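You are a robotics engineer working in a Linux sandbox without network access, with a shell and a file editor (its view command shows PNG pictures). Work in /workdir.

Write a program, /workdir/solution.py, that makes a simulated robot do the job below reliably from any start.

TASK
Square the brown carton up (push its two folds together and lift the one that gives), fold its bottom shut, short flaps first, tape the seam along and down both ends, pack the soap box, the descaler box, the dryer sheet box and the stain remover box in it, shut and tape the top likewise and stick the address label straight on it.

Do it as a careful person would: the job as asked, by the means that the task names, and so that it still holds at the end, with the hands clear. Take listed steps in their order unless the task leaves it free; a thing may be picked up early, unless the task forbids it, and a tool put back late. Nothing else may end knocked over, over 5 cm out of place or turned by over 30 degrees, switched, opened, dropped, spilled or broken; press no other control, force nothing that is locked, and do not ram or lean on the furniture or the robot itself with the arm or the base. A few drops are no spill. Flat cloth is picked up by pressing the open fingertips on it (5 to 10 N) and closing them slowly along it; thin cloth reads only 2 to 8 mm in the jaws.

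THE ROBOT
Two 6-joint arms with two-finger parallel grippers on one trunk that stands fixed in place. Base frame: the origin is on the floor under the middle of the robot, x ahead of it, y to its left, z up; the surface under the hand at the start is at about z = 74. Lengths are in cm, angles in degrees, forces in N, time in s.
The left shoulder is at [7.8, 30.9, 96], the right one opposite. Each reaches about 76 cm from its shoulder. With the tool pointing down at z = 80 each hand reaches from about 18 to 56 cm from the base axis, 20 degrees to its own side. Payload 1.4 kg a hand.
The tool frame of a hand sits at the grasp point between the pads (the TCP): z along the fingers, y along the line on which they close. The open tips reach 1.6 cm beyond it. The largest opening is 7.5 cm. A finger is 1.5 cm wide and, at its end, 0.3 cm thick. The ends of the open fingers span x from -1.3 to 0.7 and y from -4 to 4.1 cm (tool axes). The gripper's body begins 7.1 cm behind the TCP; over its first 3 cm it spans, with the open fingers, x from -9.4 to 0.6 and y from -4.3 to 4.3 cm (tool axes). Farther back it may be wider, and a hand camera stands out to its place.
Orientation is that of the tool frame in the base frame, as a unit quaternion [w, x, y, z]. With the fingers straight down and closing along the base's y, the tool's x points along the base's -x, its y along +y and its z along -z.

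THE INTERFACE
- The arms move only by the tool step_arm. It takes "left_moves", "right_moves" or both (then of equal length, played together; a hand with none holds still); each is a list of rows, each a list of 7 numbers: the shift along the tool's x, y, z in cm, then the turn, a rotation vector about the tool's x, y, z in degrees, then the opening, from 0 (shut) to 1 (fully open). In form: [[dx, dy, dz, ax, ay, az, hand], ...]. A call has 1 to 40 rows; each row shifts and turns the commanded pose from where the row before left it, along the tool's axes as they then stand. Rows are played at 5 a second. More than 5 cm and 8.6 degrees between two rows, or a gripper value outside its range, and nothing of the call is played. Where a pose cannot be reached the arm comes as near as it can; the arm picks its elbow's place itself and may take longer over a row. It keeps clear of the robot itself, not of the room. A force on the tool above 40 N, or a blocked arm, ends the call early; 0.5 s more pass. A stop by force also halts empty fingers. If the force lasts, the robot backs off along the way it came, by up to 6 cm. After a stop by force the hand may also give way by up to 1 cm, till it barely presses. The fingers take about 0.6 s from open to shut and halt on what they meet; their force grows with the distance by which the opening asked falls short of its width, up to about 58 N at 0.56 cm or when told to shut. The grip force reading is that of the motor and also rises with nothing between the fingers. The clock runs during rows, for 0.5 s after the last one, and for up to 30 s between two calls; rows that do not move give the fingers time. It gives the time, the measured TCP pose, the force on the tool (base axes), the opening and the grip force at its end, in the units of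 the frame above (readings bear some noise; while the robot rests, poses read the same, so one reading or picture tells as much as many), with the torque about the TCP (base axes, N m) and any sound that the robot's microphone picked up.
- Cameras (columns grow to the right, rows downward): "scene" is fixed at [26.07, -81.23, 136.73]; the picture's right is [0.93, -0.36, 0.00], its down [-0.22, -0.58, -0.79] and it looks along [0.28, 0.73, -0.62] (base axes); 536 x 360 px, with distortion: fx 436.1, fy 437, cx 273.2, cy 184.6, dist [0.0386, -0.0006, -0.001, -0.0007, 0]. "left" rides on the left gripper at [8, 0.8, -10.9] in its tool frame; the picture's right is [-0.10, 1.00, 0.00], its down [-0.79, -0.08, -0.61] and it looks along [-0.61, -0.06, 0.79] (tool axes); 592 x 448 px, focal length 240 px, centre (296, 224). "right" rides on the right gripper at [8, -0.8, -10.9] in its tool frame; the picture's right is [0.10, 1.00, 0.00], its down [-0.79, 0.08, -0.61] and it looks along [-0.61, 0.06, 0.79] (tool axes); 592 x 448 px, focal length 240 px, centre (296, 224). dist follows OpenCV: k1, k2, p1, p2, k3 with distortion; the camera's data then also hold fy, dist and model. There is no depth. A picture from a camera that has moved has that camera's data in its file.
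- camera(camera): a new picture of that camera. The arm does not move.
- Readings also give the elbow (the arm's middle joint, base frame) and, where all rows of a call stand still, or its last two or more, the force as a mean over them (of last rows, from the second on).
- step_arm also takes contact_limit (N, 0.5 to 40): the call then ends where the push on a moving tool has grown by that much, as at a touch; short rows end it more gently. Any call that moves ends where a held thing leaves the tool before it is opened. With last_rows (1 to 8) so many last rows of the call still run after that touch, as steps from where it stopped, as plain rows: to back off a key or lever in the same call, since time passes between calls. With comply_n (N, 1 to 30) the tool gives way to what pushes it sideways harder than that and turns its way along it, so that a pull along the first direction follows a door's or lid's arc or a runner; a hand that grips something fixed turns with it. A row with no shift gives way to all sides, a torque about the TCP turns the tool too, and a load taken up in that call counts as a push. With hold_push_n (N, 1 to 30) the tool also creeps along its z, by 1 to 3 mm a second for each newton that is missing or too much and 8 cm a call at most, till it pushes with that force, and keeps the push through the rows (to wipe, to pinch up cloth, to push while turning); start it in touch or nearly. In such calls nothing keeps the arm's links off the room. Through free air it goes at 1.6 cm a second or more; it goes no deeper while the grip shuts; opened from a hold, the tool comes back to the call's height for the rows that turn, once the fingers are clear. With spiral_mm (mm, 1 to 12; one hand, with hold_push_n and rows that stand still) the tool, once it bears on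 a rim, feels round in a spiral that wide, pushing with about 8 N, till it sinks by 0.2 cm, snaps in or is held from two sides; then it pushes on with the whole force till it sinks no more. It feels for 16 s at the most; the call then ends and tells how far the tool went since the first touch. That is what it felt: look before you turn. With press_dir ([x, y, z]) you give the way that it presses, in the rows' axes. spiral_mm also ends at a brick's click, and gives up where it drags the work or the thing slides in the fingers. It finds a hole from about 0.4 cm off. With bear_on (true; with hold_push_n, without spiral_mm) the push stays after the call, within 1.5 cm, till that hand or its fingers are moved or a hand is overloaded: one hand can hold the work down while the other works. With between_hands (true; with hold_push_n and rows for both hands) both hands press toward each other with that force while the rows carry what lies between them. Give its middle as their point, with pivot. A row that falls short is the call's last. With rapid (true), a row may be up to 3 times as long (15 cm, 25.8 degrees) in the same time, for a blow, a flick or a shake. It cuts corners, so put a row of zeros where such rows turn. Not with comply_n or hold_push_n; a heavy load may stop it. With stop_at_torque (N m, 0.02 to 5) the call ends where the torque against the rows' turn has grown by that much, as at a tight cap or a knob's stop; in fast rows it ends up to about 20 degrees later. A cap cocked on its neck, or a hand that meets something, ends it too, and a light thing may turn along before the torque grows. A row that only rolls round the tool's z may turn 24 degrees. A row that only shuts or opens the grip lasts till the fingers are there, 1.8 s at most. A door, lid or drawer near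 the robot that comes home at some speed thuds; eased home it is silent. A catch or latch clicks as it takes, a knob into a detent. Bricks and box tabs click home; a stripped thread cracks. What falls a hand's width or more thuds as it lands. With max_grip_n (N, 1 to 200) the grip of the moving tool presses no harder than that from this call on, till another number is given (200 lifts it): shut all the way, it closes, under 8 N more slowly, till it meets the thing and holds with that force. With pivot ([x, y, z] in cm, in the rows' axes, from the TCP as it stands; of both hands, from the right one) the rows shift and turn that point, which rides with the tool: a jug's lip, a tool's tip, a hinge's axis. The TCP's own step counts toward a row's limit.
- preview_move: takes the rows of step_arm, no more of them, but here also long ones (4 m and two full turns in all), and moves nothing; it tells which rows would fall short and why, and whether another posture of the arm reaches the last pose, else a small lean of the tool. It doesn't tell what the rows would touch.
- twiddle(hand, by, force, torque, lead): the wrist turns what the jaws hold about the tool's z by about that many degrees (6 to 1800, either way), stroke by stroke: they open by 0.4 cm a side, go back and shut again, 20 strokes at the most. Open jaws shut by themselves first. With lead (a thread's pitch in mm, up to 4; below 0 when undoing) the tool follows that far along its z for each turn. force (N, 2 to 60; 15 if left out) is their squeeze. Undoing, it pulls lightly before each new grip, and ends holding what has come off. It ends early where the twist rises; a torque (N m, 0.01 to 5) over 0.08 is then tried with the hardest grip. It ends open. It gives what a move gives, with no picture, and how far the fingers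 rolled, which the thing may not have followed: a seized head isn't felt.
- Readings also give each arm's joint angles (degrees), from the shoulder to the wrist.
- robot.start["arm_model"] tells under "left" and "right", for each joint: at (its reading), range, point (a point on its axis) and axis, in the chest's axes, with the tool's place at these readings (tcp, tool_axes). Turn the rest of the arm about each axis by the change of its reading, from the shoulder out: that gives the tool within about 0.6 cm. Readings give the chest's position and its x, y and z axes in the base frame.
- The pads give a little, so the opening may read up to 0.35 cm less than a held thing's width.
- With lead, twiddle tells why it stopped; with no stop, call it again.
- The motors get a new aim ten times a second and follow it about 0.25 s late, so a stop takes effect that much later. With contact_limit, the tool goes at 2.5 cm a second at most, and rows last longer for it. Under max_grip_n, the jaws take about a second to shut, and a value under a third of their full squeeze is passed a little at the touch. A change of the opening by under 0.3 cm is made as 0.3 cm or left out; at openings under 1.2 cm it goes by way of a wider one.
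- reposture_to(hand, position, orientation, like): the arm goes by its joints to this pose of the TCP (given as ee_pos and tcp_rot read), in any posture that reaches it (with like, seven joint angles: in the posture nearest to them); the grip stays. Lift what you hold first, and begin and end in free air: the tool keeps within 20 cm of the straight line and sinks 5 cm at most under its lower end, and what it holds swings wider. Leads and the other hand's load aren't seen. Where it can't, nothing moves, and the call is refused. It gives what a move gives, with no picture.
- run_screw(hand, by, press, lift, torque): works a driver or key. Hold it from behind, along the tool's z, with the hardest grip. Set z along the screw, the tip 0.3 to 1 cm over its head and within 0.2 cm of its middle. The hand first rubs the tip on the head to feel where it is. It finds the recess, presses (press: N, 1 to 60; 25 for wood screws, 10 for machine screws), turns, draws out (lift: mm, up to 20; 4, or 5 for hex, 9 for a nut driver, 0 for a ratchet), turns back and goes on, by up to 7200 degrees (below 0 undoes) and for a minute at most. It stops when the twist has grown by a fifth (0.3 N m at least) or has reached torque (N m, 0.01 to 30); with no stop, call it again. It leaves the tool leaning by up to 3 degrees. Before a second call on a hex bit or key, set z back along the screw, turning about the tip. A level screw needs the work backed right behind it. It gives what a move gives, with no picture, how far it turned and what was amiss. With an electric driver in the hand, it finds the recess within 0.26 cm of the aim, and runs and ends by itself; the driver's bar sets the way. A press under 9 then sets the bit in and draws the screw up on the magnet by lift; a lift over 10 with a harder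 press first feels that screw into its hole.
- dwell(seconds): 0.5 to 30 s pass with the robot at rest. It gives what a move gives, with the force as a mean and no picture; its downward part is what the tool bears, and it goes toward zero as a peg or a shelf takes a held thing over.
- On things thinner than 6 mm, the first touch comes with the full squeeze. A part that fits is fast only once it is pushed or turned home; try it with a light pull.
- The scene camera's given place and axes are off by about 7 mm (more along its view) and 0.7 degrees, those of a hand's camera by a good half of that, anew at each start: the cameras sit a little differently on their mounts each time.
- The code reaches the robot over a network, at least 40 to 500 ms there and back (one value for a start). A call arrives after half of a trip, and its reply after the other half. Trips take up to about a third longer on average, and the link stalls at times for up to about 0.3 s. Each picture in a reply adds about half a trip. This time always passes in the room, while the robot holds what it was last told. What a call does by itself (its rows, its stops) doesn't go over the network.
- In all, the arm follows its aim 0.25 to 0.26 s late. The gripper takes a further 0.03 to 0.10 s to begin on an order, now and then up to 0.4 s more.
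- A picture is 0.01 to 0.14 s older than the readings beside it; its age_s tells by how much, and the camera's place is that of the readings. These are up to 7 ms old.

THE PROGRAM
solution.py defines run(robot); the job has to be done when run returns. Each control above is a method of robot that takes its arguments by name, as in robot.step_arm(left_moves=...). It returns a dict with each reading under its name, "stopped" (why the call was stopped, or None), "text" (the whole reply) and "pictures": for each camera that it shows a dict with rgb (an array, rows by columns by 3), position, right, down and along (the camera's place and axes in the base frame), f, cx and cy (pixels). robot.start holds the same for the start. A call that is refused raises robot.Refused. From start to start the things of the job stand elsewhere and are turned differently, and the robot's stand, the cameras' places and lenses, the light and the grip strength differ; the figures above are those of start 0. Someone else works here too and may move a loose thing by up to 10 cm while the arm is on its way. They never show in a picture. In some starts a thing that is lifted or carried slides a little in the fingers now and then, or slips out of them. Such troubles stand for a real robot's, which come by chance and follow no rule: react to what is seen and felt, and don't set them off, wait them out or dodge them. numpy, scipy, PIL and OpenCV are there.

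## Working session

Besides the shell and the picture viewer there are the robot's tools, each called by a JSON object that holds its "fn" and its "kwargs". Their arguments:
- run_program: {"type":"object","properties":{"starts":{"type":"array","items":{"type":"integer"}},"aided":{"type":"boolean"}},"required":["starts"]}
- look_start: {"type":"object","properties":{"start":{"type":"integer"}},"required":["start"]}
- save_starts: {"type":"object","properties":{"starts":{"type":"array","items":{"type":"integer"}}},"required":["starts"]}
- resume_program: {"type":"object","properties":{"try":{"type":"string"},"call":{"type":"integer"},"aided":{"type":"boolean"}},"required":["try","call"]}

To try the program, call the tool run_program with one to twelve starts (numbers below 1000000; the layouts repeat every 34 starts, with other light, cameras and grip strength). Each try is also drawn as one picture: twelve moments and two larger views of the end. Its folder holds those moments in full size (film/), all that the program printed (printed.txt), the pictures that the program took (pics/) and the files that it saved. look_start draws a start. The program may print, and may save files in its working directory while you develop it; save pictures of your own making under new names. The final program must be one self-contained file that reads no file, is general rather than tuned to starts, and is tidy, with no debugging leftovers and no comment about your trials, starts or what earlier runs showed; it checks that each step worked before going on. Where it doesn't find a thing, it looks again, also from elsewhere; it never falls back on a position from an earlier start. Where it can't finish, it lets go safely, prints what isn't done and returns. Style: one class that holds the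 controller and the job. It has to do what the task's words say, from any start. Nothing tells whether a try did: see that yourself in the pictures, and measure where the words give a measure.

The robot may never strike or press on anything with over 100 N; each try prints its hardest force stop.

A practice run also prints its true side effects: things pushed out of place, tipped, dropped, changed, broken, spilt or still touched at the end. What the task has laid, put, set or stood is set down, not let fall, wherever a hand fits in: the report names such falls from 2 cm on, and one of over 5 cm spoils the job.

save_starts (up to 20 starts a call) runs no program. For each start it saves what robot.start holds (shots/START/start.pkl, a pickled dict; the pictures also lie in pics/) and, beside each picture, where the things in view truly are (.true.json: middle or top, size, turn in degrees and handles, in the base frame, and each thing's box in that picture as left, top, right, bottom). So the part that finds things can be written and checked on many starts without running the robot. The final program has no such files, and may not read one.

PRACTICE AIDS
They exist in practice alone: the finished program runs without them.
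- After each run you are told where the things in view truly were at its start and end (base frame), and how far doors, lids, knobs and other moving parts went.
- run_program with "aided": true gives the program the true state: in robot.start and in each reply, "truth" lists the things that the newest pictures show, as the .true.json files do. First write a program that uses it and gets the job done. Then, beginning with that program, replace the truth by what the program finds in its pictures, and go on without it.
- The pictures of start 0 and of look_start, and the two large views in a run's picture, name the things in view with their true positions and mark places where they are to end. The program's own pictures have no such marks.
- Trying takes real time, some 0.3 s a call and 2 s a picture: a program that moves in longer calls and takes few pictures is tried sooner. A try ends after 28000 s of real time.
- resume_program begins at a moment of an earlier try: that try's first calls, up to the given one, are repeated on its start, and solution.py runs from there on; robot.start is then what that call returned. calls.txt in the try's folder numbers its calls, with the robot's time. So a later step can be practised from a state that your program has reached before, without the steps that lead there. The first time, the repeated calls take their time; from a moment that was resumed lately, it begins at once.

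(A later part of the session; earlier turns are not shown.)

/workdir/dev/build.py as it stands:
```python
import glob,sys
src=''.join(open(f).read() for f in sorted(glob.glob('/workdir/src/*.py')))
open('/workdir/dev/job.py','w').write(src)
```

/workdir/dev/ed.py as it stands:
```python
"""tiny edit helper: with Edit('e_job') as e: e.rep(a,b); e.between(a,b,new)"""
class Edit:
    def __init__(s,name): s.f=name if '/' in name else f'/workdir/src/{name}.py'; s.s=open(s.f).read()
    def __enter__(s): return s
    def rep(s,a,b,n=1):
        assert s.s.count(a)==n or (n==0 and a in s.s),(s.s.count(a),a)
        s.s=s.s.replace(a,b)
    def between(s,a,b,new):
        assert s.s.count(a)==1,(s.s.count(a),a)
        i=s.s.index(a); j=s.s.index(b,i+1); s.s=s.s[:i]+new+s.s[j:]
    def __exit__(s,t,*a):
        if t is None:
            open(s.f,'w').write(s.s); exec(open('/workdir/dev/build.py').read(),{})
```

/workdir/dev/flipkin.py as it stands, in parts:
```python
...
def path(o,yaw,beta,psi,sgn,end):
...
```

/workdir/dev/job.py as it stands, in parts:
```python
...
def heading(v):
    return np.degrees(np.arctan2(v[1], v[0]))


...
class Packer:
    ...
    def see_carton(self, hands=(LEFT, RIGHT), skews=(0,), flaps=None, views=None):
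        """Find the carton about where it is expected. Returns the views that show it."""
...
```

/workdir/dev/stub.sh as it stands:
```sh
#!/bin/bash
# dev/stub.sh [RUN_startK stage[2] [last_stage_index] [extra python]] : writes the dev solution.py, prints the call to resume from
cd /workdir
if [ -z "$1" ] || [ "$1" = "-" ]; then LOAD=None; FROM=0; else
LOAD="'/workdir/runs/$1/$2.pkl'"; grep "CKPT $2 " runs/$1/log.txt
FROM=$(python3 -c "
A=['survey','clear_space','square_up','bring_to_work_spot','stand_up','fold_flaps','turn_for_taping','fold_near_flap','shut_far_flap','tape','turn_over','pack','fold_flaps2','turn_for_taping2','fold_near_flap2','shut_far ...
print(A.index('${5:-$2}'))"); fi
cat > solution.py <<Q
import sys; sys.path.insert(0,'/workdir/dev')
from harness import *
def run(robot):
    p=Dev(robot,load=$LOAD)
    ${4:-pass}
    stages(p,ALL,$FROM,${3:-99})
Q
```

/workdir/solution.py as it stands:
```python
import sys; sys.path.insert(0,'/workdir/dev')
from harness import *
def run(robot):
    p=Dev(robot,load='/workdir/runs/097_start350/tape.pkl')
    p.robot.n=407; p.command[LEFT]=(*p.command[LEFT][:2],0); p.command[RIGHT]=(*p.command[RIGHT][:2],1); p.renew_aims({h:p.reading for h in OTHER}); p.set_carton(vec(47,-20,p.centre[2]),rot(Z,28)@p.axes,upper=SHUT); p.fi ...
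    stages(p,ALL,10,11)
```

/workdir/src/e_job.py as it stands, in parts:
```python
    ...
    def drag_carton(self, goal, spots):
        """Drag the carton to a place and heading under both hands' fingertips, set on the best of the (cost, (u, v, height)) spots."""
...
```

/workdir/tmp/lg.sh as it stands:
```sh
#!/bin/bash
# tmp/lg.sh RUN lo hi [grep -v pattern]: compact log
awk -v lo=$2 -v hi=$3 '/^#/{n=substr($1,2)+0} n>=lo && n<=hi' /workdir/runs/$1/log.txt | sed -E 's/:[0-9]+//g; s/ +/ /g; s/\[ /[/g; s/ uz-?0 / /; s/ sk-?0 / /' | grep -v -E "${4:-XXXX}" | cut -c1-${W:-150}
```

{"fn": "resume_program", "kwargs": {"try": "097_start350", "call": 407, "aided": true}}

```text
start 350: the program ran to its end; ended at 831 s after 56 calls; force stops 0; side effects: none; picture: runs/100_start350/film.png
truly, at the start (base frame, cm): brown carton middle [40.7, -22.4, 74.2], turned -101.0 degrees; soap box middle [34.7, 1.4, 75.6], turned 140.0 degrees; brown carton inside top [36.3, -21.6, 81.8], turned -101.0 degrees; descaler box middle [33.5, 14.9, 76.1], turned -163.0 degrees; dryer sheet box middle [46.4, 1.5, 75.8], turned 32.0 degrees; stain remover box middle [61.4, -7.2, 75.8], turned 109.0 degrees; address label middle [59.2, 6.3, 81.5], turned -86.0 degrees; pump housing middle [37.5, 36.0, 77.2], turned -90.0 degrees; brown carton front bottom flap middle [31.9, -20.7, 74.2], turned to 0.0 degrees (shut 90.0, open 0.0); brown carton left bottom flap middle [32.9, -17.9, 74.8], turned to 0.0 degrees (shut 90.0, open 0.0); brown carton back bottom flap middle [29.2, -35.5, 75.1], turned to 0.0 degrees (shut 90.0, open 0.0); brown carton left wall middle [41.2, -19.4, 74.8], turned to 2.0 degrees (shut 90.0, open 0.0); pump gasket middle [44.9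, 56.0, 81.3], turned -90.0 degrees; brown carton back wall middle [37.9, -37.1, 75.1], turned to 178.0 degrees (shut 90.0, open 0.0); scrap tray middle [49.4, 37.0, 75.2], turned -90.0 degrees; brown carton left top flap middle [49.6, -21.0, 74.8], turned to 0.0 degrees (shut 90.0, open 0.0)
truly, at the end (base frame, cm): brown carton middle [48.6, -21.5, 78.2], turned -93.0 degrees; soap box middle [47.1, 15.7, 75.6], turned 179.0 degrees; descaler box middle [33.5, 14.9, 76.1], turned -163.0 degrees; dryer sheet box middle [47.0, 7.0, 75.8], turned 0.0 degrees; stain remover box middle [54.8, 24.5, 75.8], turned 178.0 degrees; address label middle [59.2, 6.3, 81.5], turned -86.0 degrees; brown carton back top flap middle [41.7, -21.2, 94.5], turned to 0.9 degrees (shut 90.0, open 0.0); brown carton back wall middle [36.3, -20.9, 87.5], turned to 90.2 degrees (shut 90.0, open 0.0); brown carton right top flap middle [47.0, -32.0, 89.6], turned to 1.4 degrees (shut 90.0, open 0.0); brown carton right wall middle [41.9, -31.9, 82.9], turned to 89.8 degrees (shut 90.0, open 0.0); brown carton back bottom flap middle [34.2, -20.8, 79.7], turned to 51.6 degrees (shut 90.0, open 0.0); brown carton left top flap middle [48.1, -10.9, 89.6], turned to 1.0 degrees (shut 90.0, open 0.0); brown carton left wall middle [43.0, -10.5, 82.9], turned to 89.8 degrees (shut 90.0, open 0.0); brown carton front top flap middle [53.9, -21.8, 85.3], turned to 0.0 degrees (shut 90.0, open 0.0); brown carton front bottom flap middle [41.7, -21.1, 74.2], turned to 53.0 degrees (shut 90.0, open 0.0); red tape gun middle [55.0, -46.5, 76.9], turned -111.0 degrees
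truly, parts that move: brown carton front bottom flap turns from 90 (shut) to 0 (open) degrees: 0 at the start, 0 to 90.3 on the way, 53 at the end; brown carton left bottom flap turns from 90 (shut) to 0 (open) degrees: 0 at the start, 0 to 90 on the way, 87.3 at the end; brown carton back bottom flap turns from 90 (shut) to 0 (open) degrees: 0 at the start, 0 to 90.3 on the way, 51.6 at the end; brown carton left wall turns from 90 (shut) to 0 (open) degrees: 2 at the start, 2 to 90.3 on the way, 89.8 at the end; brown carton back wall turns from 90 (shut) to 0 (open) degrees: 178 at the start, 89.7 to 178 on the way, 90.2 at the end; brown carton left top flap turns from 90 (shut) to 0 (open) degrees: 0 at the start, 0 to 1.1 on the way, 1 at the end; brown carton right bottom flap turns from 90 (shut) to 0 (open) degrees: 90 at the start, 87.1 to 90 on the way, 87.2 at the end; brown carton front top flap turns from 90 (shut) to 0 (open) degrees: 2 at the start, -0 to 2 on the way, 0 at the end
FAILED turn_over the carton is not standing as it should
```

```bash
cd /workdir && tmp/lg.sh 100_start350 0 500 "go_and_look|^ carry" | head -50
```

```text
#408 reposture left moved 0.0 dt 0.8 
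#409 reposture right moved 0.0 dt 0.9 
#410 travel/find_gun R[35.9 -54.2 101.9] e0.2 F1 g7.49 C[41.3 -21. 86.6] y129 w-90 bB52 fB53 lB87 rB87 
 low carton fit q0.28 [42.4 -18.5 150.6 2.5 89.9 90. ]
 saw carton: moved [-5.2 -1.2 0. ] err [0.5 -0.1 -0.2] yaw 0.4 skew -1.0 flaps [89.7 90. ] q0.61
CKPT turn_over call 417
== turn_over
#418 travel/carry/shift/turn_over L[31.5 -9.2 88.7] e0.7 F1 g0.00 C[41.3 -21. 86.6] y129 w-90 bB52 fB53 lB87 rB87 
#419 travel/carry/shift/turn_over R[51.5 -33.2 89.3] e0.2 F3 g0.00 C[41.3 -21. 86.6] y129 w-90 bB52 fB53 lB87 rB87 
#420 go/carry/shift/turn_over L[34.6 -12.4 85.7] e1.3 F3 g0.00 R[48.8 -29.9 85.4] e1.0 F3 g0.00 C[41.3 -20.9 86.6] y129 w-90 bB52 fB53 lB87 rB87 
#421 go/carry/shift/turn_over L[34.8 -12.4 85.8] e4.1 F6 g0.00 R[48.8 -29.7 85.5] e3.1 F6 g0.00 C[41.4 -20.9 86.7] y129 w-90 bB52 fB53 lB87 rB87 
#422 go/carry/shift/turn_over L[34.8 -12.2 85.8] e4.5 F8 g0.00 R[48.5 -29.7 85.9] e3.1 F7 g0.00 C[41.2 -20.7 86.9] y128 uz-1 w-90 bB52 fB53 lB87 rB87 
#423 go/carry/shift/turn_over L[37.5 -10.4 86.4] e3.5 F6 g0.00 R[45. -31.4 86.1] e3.0 F7 g0.00 C[41.1 -20.8 87.3] y109 w-92 bB52 fB53 lB87 rB87 
#424 go/carry/shift/turn_over L[40.9 -9.7 86.1] e2.8 F7 g0.00 R[40.7 -31.9 86.2] e2.5 F6 g0.00 C[40.8 -20.8 87.3] y88 uz-1 w-93 bB52 fB53 lB87 rB87 
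#425 go/carry/shift/turn_over L[41. -9.9 85.7] e2.6 F7 g0.00 R[41. -32. 85.9] e2.6 F6 g0.00 C[40.9 -20.9 86.9] y88 uz-2 w-90 bB52 fB53 lB87 rB87 
#426 go/carry/shift/turn_over L[41. -5.7 89. ] e0.3 F1 g0.00 R[40.8 -36.2 88.8] e0.5 F1 g0.00 C[40.9 -20.9 86.6] y88 w-90 bB52 fB53 lB87 rB87 
 low carton fit q0.56 [41.3 -21.1 89.4 0.4 90.2 89.8]
 low carton fit q0.56 [41.3 -21.1 89.4 0.4 90.2 89.8]
 saw carton: moved [0.3 -0. 0. ] err [0.4 -0.1 -0.2] yaw 0.9 skew -1.0 flaps [90. 90.7] q0.64
#437 travel/carry/turn_over L[41.6 -5.5 86.1] e0.2 F2 g0.00 C[40.9 -20.9 86.6] y88 w-90 bB52 fB53 lB87 rB87 
#438 travel/carry/turn_over R[41. -36.5 86.3] e0.1 F2 g0.00 C[40.9 -20.9 86.6] y88 w-90 bB52 fB53 lB87 rB87 
#439 go/carry/turn_over L[41.3 -9.7 82.8] e1.0 F3 g0.00 R[40.9 -32.2 82.4] e0.8 F2 g0.00 C[40.9 -20.9 86.6] y88 w-90 lB87 rB87 
#440 go/carry/turn_over L[41.4 -9.8 82.8] e2.1 F3 g0.00 R[40.9 -32.1 82.5] e1.6 F5 g0.00 C[40.9 -21. 86.6] y88 w-90 lB87 rB87 
#441 go/carry/turn_over L[41.4 -9.9 82.8] e3.8 F8 g0.00 R[41.1 -32.1 82.6] e2.9 F7 g0.00 C[41. -21. 86.7] y88 w-90 lB87 rB87 
#442 go/carry/turn_over L[40.9 -9.7 88.2] e4.5 F6 g0.00 R[41.1 -31.7 89.5] e2.5 F6 g0.00 C[41.1 -21. 83.6] y88 uz-3 w125 fB52 lB87 rB87 
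#443 go/carry/turn_over L[41.3 -9.9 89.5] e2.8 F5 g0.00 R[40.8 -32. 89.1] e2.6 F6 g0.00 C[38.5 -20.9 84.6] y86 uz1 w94 fB52 lB87 rB87 
#444 go/carry/turn_over L[41.3 -9.9 89.3] e2.9 F6 g0.00 R[40.9 -31.9 89.1] e2.5 F6 g0.00 C[38.6 -20.9 84.4] y86 uz1 w95 fB52 lB87 rB87 
#445 go/carry/turn_over L[41.4 -10. 86.7] e2.6 F6 g0.00 R[41.3 -32. 86.7] e2.5 F7 g0.00 C[38.4 -21. 82.1] y87 w90 fB68 lB88 rB88 
#446 go/carry/turn_over L[41.3 -10. 84.7] e2.6 F6 g0.00 R[41.4 -32. 84.6] e2.6 F8 g0.00 C[38.2 -21. 80.1] y87 w87 fB83 
#447 go/carry/turn_over L[40.8 -10. 83.9] e2.1 F8 g0.00 R[41. -32. 83.9] e2.5 F11 g0.00 C[37.9 -21. 79.4] y87 w89 
#448 go/carry/turn_over L[41. -5.7 86.5] e0.5 F2 g0.00 R[40.8 -36.1 86.7] e0.5 F1 g0.00 C[42.4 -21.2 82.9] y87 w53 bB52 fB53 lB87 rB87 
 low carton fit q0.36 [43.9 -21.1 87.3 -1. -1.8 0.4]
 lies 0 0 q0.36 [0. 0.]
 low carton fit q0.16 [45.2 -21.7 79.6 -2.1 89.9 89.9]
 lies 0 90 q0.16 [0. 0.]
 low carton fit q0.23 [49.6 -21.7 86.3 0.2 -0.1 -3. ]
 lies -90 0 q0.23 [0. 0.2]
 low carton fit q0.32 [41.3 -21.3 87.5 0.4 90.1 89.9]
 lies -90 90 q0.32 [0. 0.]
 low carton fit q0.38 [43.7 -21.1 88. 0.4 -0.8 0.1]
 lies 0 0 q0.38 [0. 0.]
 low carton fit q0.25 [44.8 -21.2 86.2 -0.3 89.8 90.1]
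 lies 0 90 q0.25 [0. 0.]
 low carton fit q0.33 [49.9 -21.4 87.8 0.5 -0.4 -2.3]
 lies -90 0 q0.33 [0. 0.]
 low carton fit q0.36 [41.4 -21.1 87.1 0.3 89.8 89.9]
 lies -90 90 q0.36 [0. 0.]
 low carton fit q0.34 [46.5 -23.8 178.3 0.5 0. 0.9]
 lies 0 0 q0.34 [0. 0.]
 low carton fit q0.18 [44.9 -20. 123.9 2.6 89.9 90.1]
```

View /workdir/runs/100_start350/film.png

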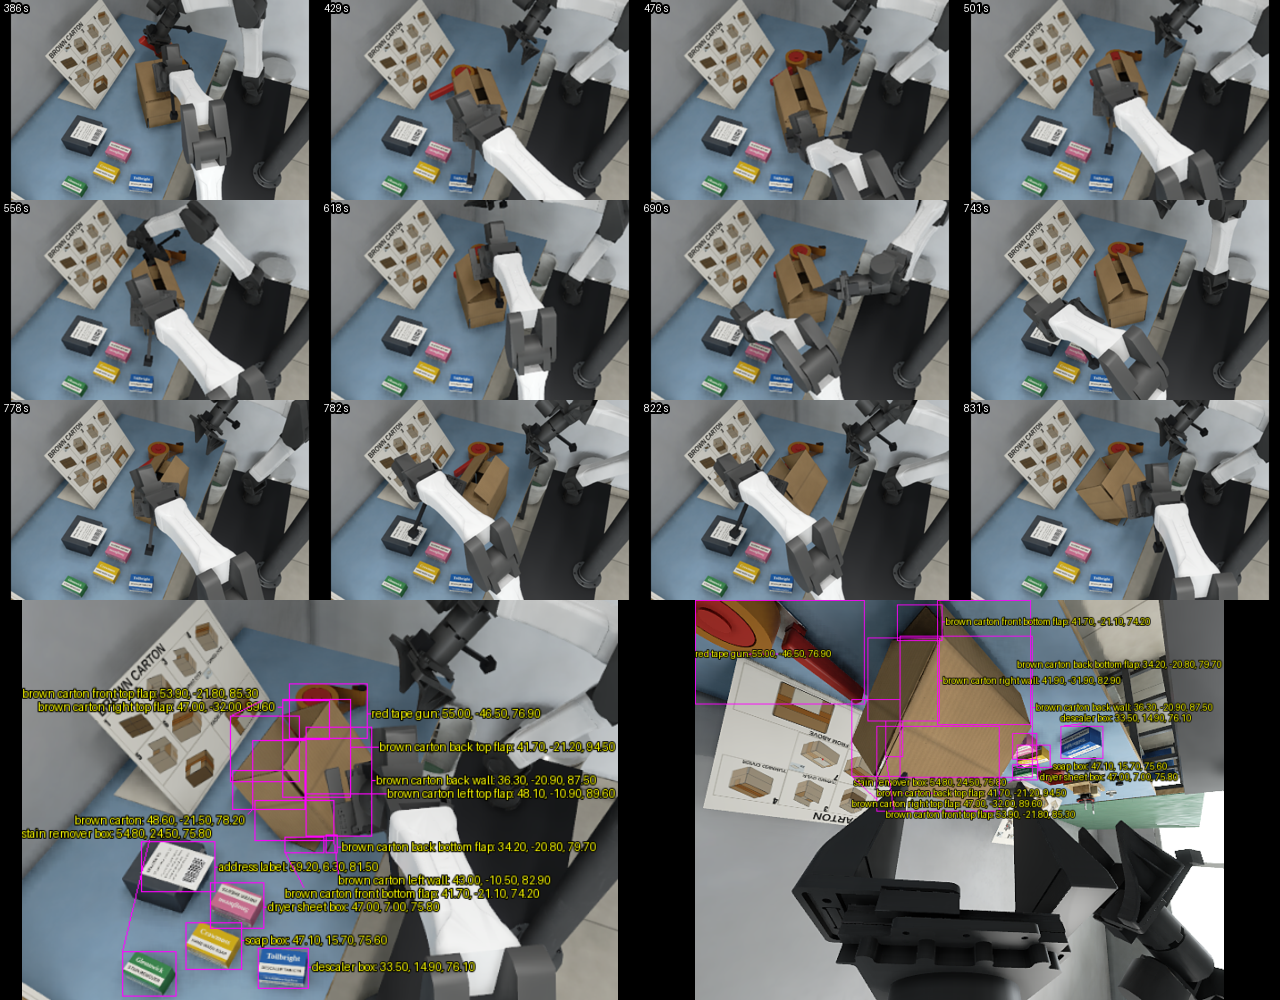

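```bash
cd /workdir && dev/stub.sh 092_start351 turn_over 11 "p.drag_carton(vec(46,-20,156),[(0, vec(8.5, v, p.at(0, 0, LID)[2] - TABLE)) for v in (0, -4, 4)]); p.see_carton()"
```

```text
CKPT turn_over call 241
```

{"fn": "resume_program", "kwargs": {"try": "092_start351", "call": 241, "aided": true}}

```text
start 351: the program ran to its end; ended at 670 s after 49 calls; force stops 0; side effects: none; picture: runs/101_start351/film.png
truly, at the start (base frame, cm): brown carton middle [43.3, -18.4, 74.2], turned -85.0 degrees; soap box middle [41.1, 2.0, 75.6], turned 99.0 degrees; brown carton inside top [38.9, -18.9, 81.8], turned -85.0 degrees; descaler box middle [47.1, 18.9, 76.1], turned 130.0 degrees; dryer sheet box middle [49.2, 6.8, 75.8], turned -94.0 degrees; stain remover box middle [61.0, -5.4, 75.8], turned 92.0 degrees; address label middle [67.4, 11.2, 81.5], turned -120.0 degrees; pump housing middle [42.5, 41.0, 77.2], turned -90.0 degrees; brown carton left bottom flap middle [34.6, -16.2, 74.8], turned to 0.0 degrees (shut 90.0, open 0.0); brown carton front bottom flap middle [34.5, -19.3, 74.2], turned to 0.0 degrees (shut 90.0, open 0.0); brown carton left wall middle [43.0, -15.4, 74.8], turned to 2.0 degrees (shut 90.0, open 0.0); brown carton back bottom flap middle [35.9, -34.2, 75.1], turned to 0.0 degrees (shut 90.0, open 0.0); brown carton back wall middle [44.7, -33.4, 75.1], turned to 178.0 degrees (shut 90.0, open 0.0); brown carton right bottom flap middle [36.5, -37.2, 74.4], turned to -0.0 degrees (shut 90.0, open 0.0); brown carton left top flap middle [51.5, -14.6, 74.8], turned to 0.0 degrees (shut 90.0, open 0.0); brown carton right wall middle [45.0, -36.4, 74.4], turned to 2.0 degrees (shut 90.0, open 0.0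)
truly, at the end (base frame, cm): brown carton middle [48.8, -21.6, 79.2], turned -93.0 degrees; soap box middle [38.9, 9.6, 75.6], turned -120.0 degrees; brown carton inside top [41.1, -21.2, 74.8], turned -93.0 degrees; descaler box middle [47.1, 18.9, 76.1], turned 130.0 degrees; stain remover box middle [57.0, 24.8, 75.8], turned 150.0 degrees; address label middle [67.4, 11.2, 81.5], turned -120.0 degrees; brown carton right top flap middle [40.6, -31.7, 87.7], turned to 1.5 degrees (shut 90.0, open 0.0); brown carton left top flap middle [41.7, -10.6, 87.7], turned to 1.4 degrees (shut 90.0, open 0.0); brown carton back top flap middle [33.5, -20.7, 88.1], turned to 0.1 degrees (shut 90.0, open 0.0); brown carton right wall middle [40.6, -31.8, 79.2], turned to 90.7 degrees (shut 90.0, open 0.0); brown carton left wall middle [41.7, -10.5, 79.2], turned to 90.7 degrees (shut 90.0, open 0.0); brown carton front top flap middle [48.8, -21.6, 88.1], turned to 0.8 degrees (shut 90.0, open 0.0); brown carton back wall middle [33.5, -20.7, 79.2], turned to 89.3 degrees (shut 90.0, open 0.0); brown carton right bottom flap middle [40.8, -28.0, 74.6], turned to 89.9 degrees (shut 90.0, open 0.0); brown carton back bottom flap middle [37.3, -20.8, 74.2], turned to 90.2 degrees (shut 90.0, open 0.0); brown carton left bottom flap middle [41.4, -14.3, 74.6], turned to 89.9 degrees (shut 90.0, open 0.0)
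truly, parts that move: brown carton left bottom flap turns from 90 (shut) to 0 (open) degrees: 0 at the start, -0.1 to 127.3 on the way, 89.9 at the end; brown carton front bottom flap turns from 90 (shut) to 0 (open) degrees: 0 at the start, -1.4 to 90.3 on the way, 90.2 at the end; brown carton left wall turns from 90 (shut) to 0 (open) degrees: 2 at the start, 2 to 135 on the way, 90.7 at the end; brown carton back bottom flap turns from 90 (shut) to 0 (open) degrees: 0 at the start, -3.1 to 90.3 on the way, 90.2 at the end; brown carton back wall turns from 90 (shut) to 0 (open) degrees: 178 at the start, 45 to 178 on the way, 89.3 at the end; brown carton right bottom flap turns from 90 (shut) to 0 (open) degrees: -0 at the start, -0 to 117.2 on the way, 89.9 at the end; brown carton left top flap turns from 90 (shut) to 0 (open) degrees: 0 at the start, 0 to 7.3 on the way, 1.4 at the end; brown carton right wall turns from 90 (shut) to 0 (open) degrees: 2 at the start, 2 to 135 on the way, 90.7 at the end
```

```bash
cd /workdir && tmp/lg.sh 101_start351 0 500 "go_and_look|^ carry" | head -24; dev/stub.sh -
```

```text
#242 travel/drag_carton L[38.4 -14.2 96.9] e0.2 F5 g0.00 C[44.4 -20.7 86.6] y133 w-90 sk-1 
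#243 travel/drag_carton R[50. -26.5 96.7] e0.3 F5 g0.00 C[44.3 -20.8 86.6] y133 w-90 sk-1 
#244 drag_carton L[39.1 -16.2 92.5] e5.7 F8 g0.00 R[53.7 -24.5 92. ] e3.2 F7 g0.00 C[46.5 -20.8 86.6] y144 w-90 sk-1 
#245 drag_carton L[39.3 -16.1 98.9] e0.4 F2 g0.00 R[53.8 -24.3 98.3] e0.3 F2 g0.00 C[46.3 -20.9 86.6] y145 w-90 sk-1 
 saw carton: moved [0.3 -0.8 0. ] err [-0. 0.1 -0.2] yaw 0.5 skew -0.5 flaps [89.7 90. ] q0.82
CKPT turn_over call 250
== turn_over
#251 travel/drag_carton/shift/turn_over L[39.4 -16. 97. ] e0.3 F4 g0.00 C[46.4 -20.9 86.6] y145 w-90 sk-1 
#252 travel/drag_carton/shift/turn_over R[53.2 -25.6 96.9] e0.2 F5 g0.00 C[46.4 -20.9 86.6] y145 w-90 sk-1 
#253 drag_carton/shift/turn_over L[37.7 -15. 92.3] e8.0 F8 g0.00 R[48.5 -27.5 92. ] e5.3 F9 g0.00 C[43.2 -21.8 86.6] y131 w-90 sk-1 
#254 drag_carton/shift/turn_over L[37.8 -14.9 98.5] e0.3 F5 g0.00 R[48.5 -27.3 97.8] e0.3 F2 g0.00 C[43.2 -21.8 86.6] y131 w-90 sk-1 
 saw carton: moved [0.3 -0.6 0. ] err [0.1 0.2 -0.2] yaw 0.2 skew -0.9 flaps [89.8 89.6] q0.89
#260 travel/carry/shift/turn_over L[33.1 -9.7 88.8] e0.6 F1 g0.00 C[43.2 -21.8 86.6] y131 w-90 sk-1 
#261 travel/carry/shift/turn_over R[53.4 -32.9 89.6] e0.5 F2 g0.00 C[43.2 -21.8 86.6] y131 w-90 sk-1 
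#262 go/carry/shift/turn_over L[35.9 -12.9 85.8] e1.3 F3 g0.00 R[50.9 -30.1 85.5] e1.1 F2 g0.00 C[42.9 -21.5 86.7] y130 w-90 sk-1 
#263 go/carry/shift/turn_over L[36.1 -12.9 85.8] e4.0 F7 g0.00 R[50.8 -30. 85.5] e2.9 F7 g0.00 C[43. -21.5 86.6] y130 w-90 sk-1 
#264 go/carry/shift/turn_over L[36.1 -12.7 85.9] e4.4 F7 g0.00 R[50.4 -30.1 86. ] e2.8 F7 g0.00 C[42.7 -21.4 86.9] y129 uz-2 w-90 sk-1 
#265 go/carry/shift/turn_over L[38.6 -10.5 85.9] e3.8 F6 g0.00 R[46.5 -31.7 86.1] e3.0 F3 g0.00 C[42.3 -21. 87.1] y108 uz-2 w-90 sk-1 
#266 go/carry/shift/turn_over L[42. -9.8 86.3] e2.7 F6 g0.00 R[41.8 -32. 86.1] e2.6 F7 g0.00 C[41.8 -20.9 87.3] y87 uz-1 w-94 sk-1 
#267 go/carry/shift/turn_over L[42.1 -9.8 86. ] e2.5 F6 g0.00 R[41.9 -32.1 85.8] e2.7 F6 g0.00 C[41.9 -20.9 87. ] y87 uz-1 w-91 sk-1 
#268 go/carry/shift/turn_over L[42. -5.6 88.8] e0.5 F2 g0.00 R[42. -36. 89.2] e0.4 F0 g0.00 C[41.9 -21. 86.6] y88 w-90 sk-1 
 saw carton: moved [-0. 0.1 0. ] err [0. 0.1 -0.2] yaw 0.6 skew -0.4 flaps [90.2 89.5] q0.90
#274 travel/carry/turn_over L[42.7 -5.5 86.6] e0.4 F2 g0.00 C[42. -21. 86.6] y88 w-90 sk-1 
#275 travel/carry/turn_over R[41.6 -36.3 86.5] e0.2 F2 g0.00 C[42. -21. 86.6] y88 w-90 sk-1 
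```

```bash
cd /workdir && cat > tmp/e1.py <<'EOF'
import sys; sys.path.insert(0,'/workdir/dev')
from ed import Edit
with Edit('e_job') as e:
    e.rep("""        if heading(self.axes[:, 0]) > TAPE_YAW + 17 and self.upper == SHUT:  # its right wall faces away from the arm
            self.drag_carton(vec(*self.taping_spot, TAPE_YAW), [(0, vec(8.5, v, self.at(0, 0, LID)[2] - TABLE)) for v in (0, -4, 4)])
            self.see_carton()
""","""        for attempt in range(3):
            if heading(self.axes[:, 0]) > TAPE_YAW + 17 and self.upper == SHUT:  # its right wall faces away from the arm
                self.drag_carton(vec(*self.taping_spot, TAPE_YAW), [(0, vec(8.5, v, self.at(0, 0, LID)[2] - TABLE)) for v in (0, -4, 4)])
                self.see_carton()
""")
EOF
python tmp/e1.py; dev/stub.sh -; rm -rf src_102; cp -r src src_102
```

```text
(no output)
```

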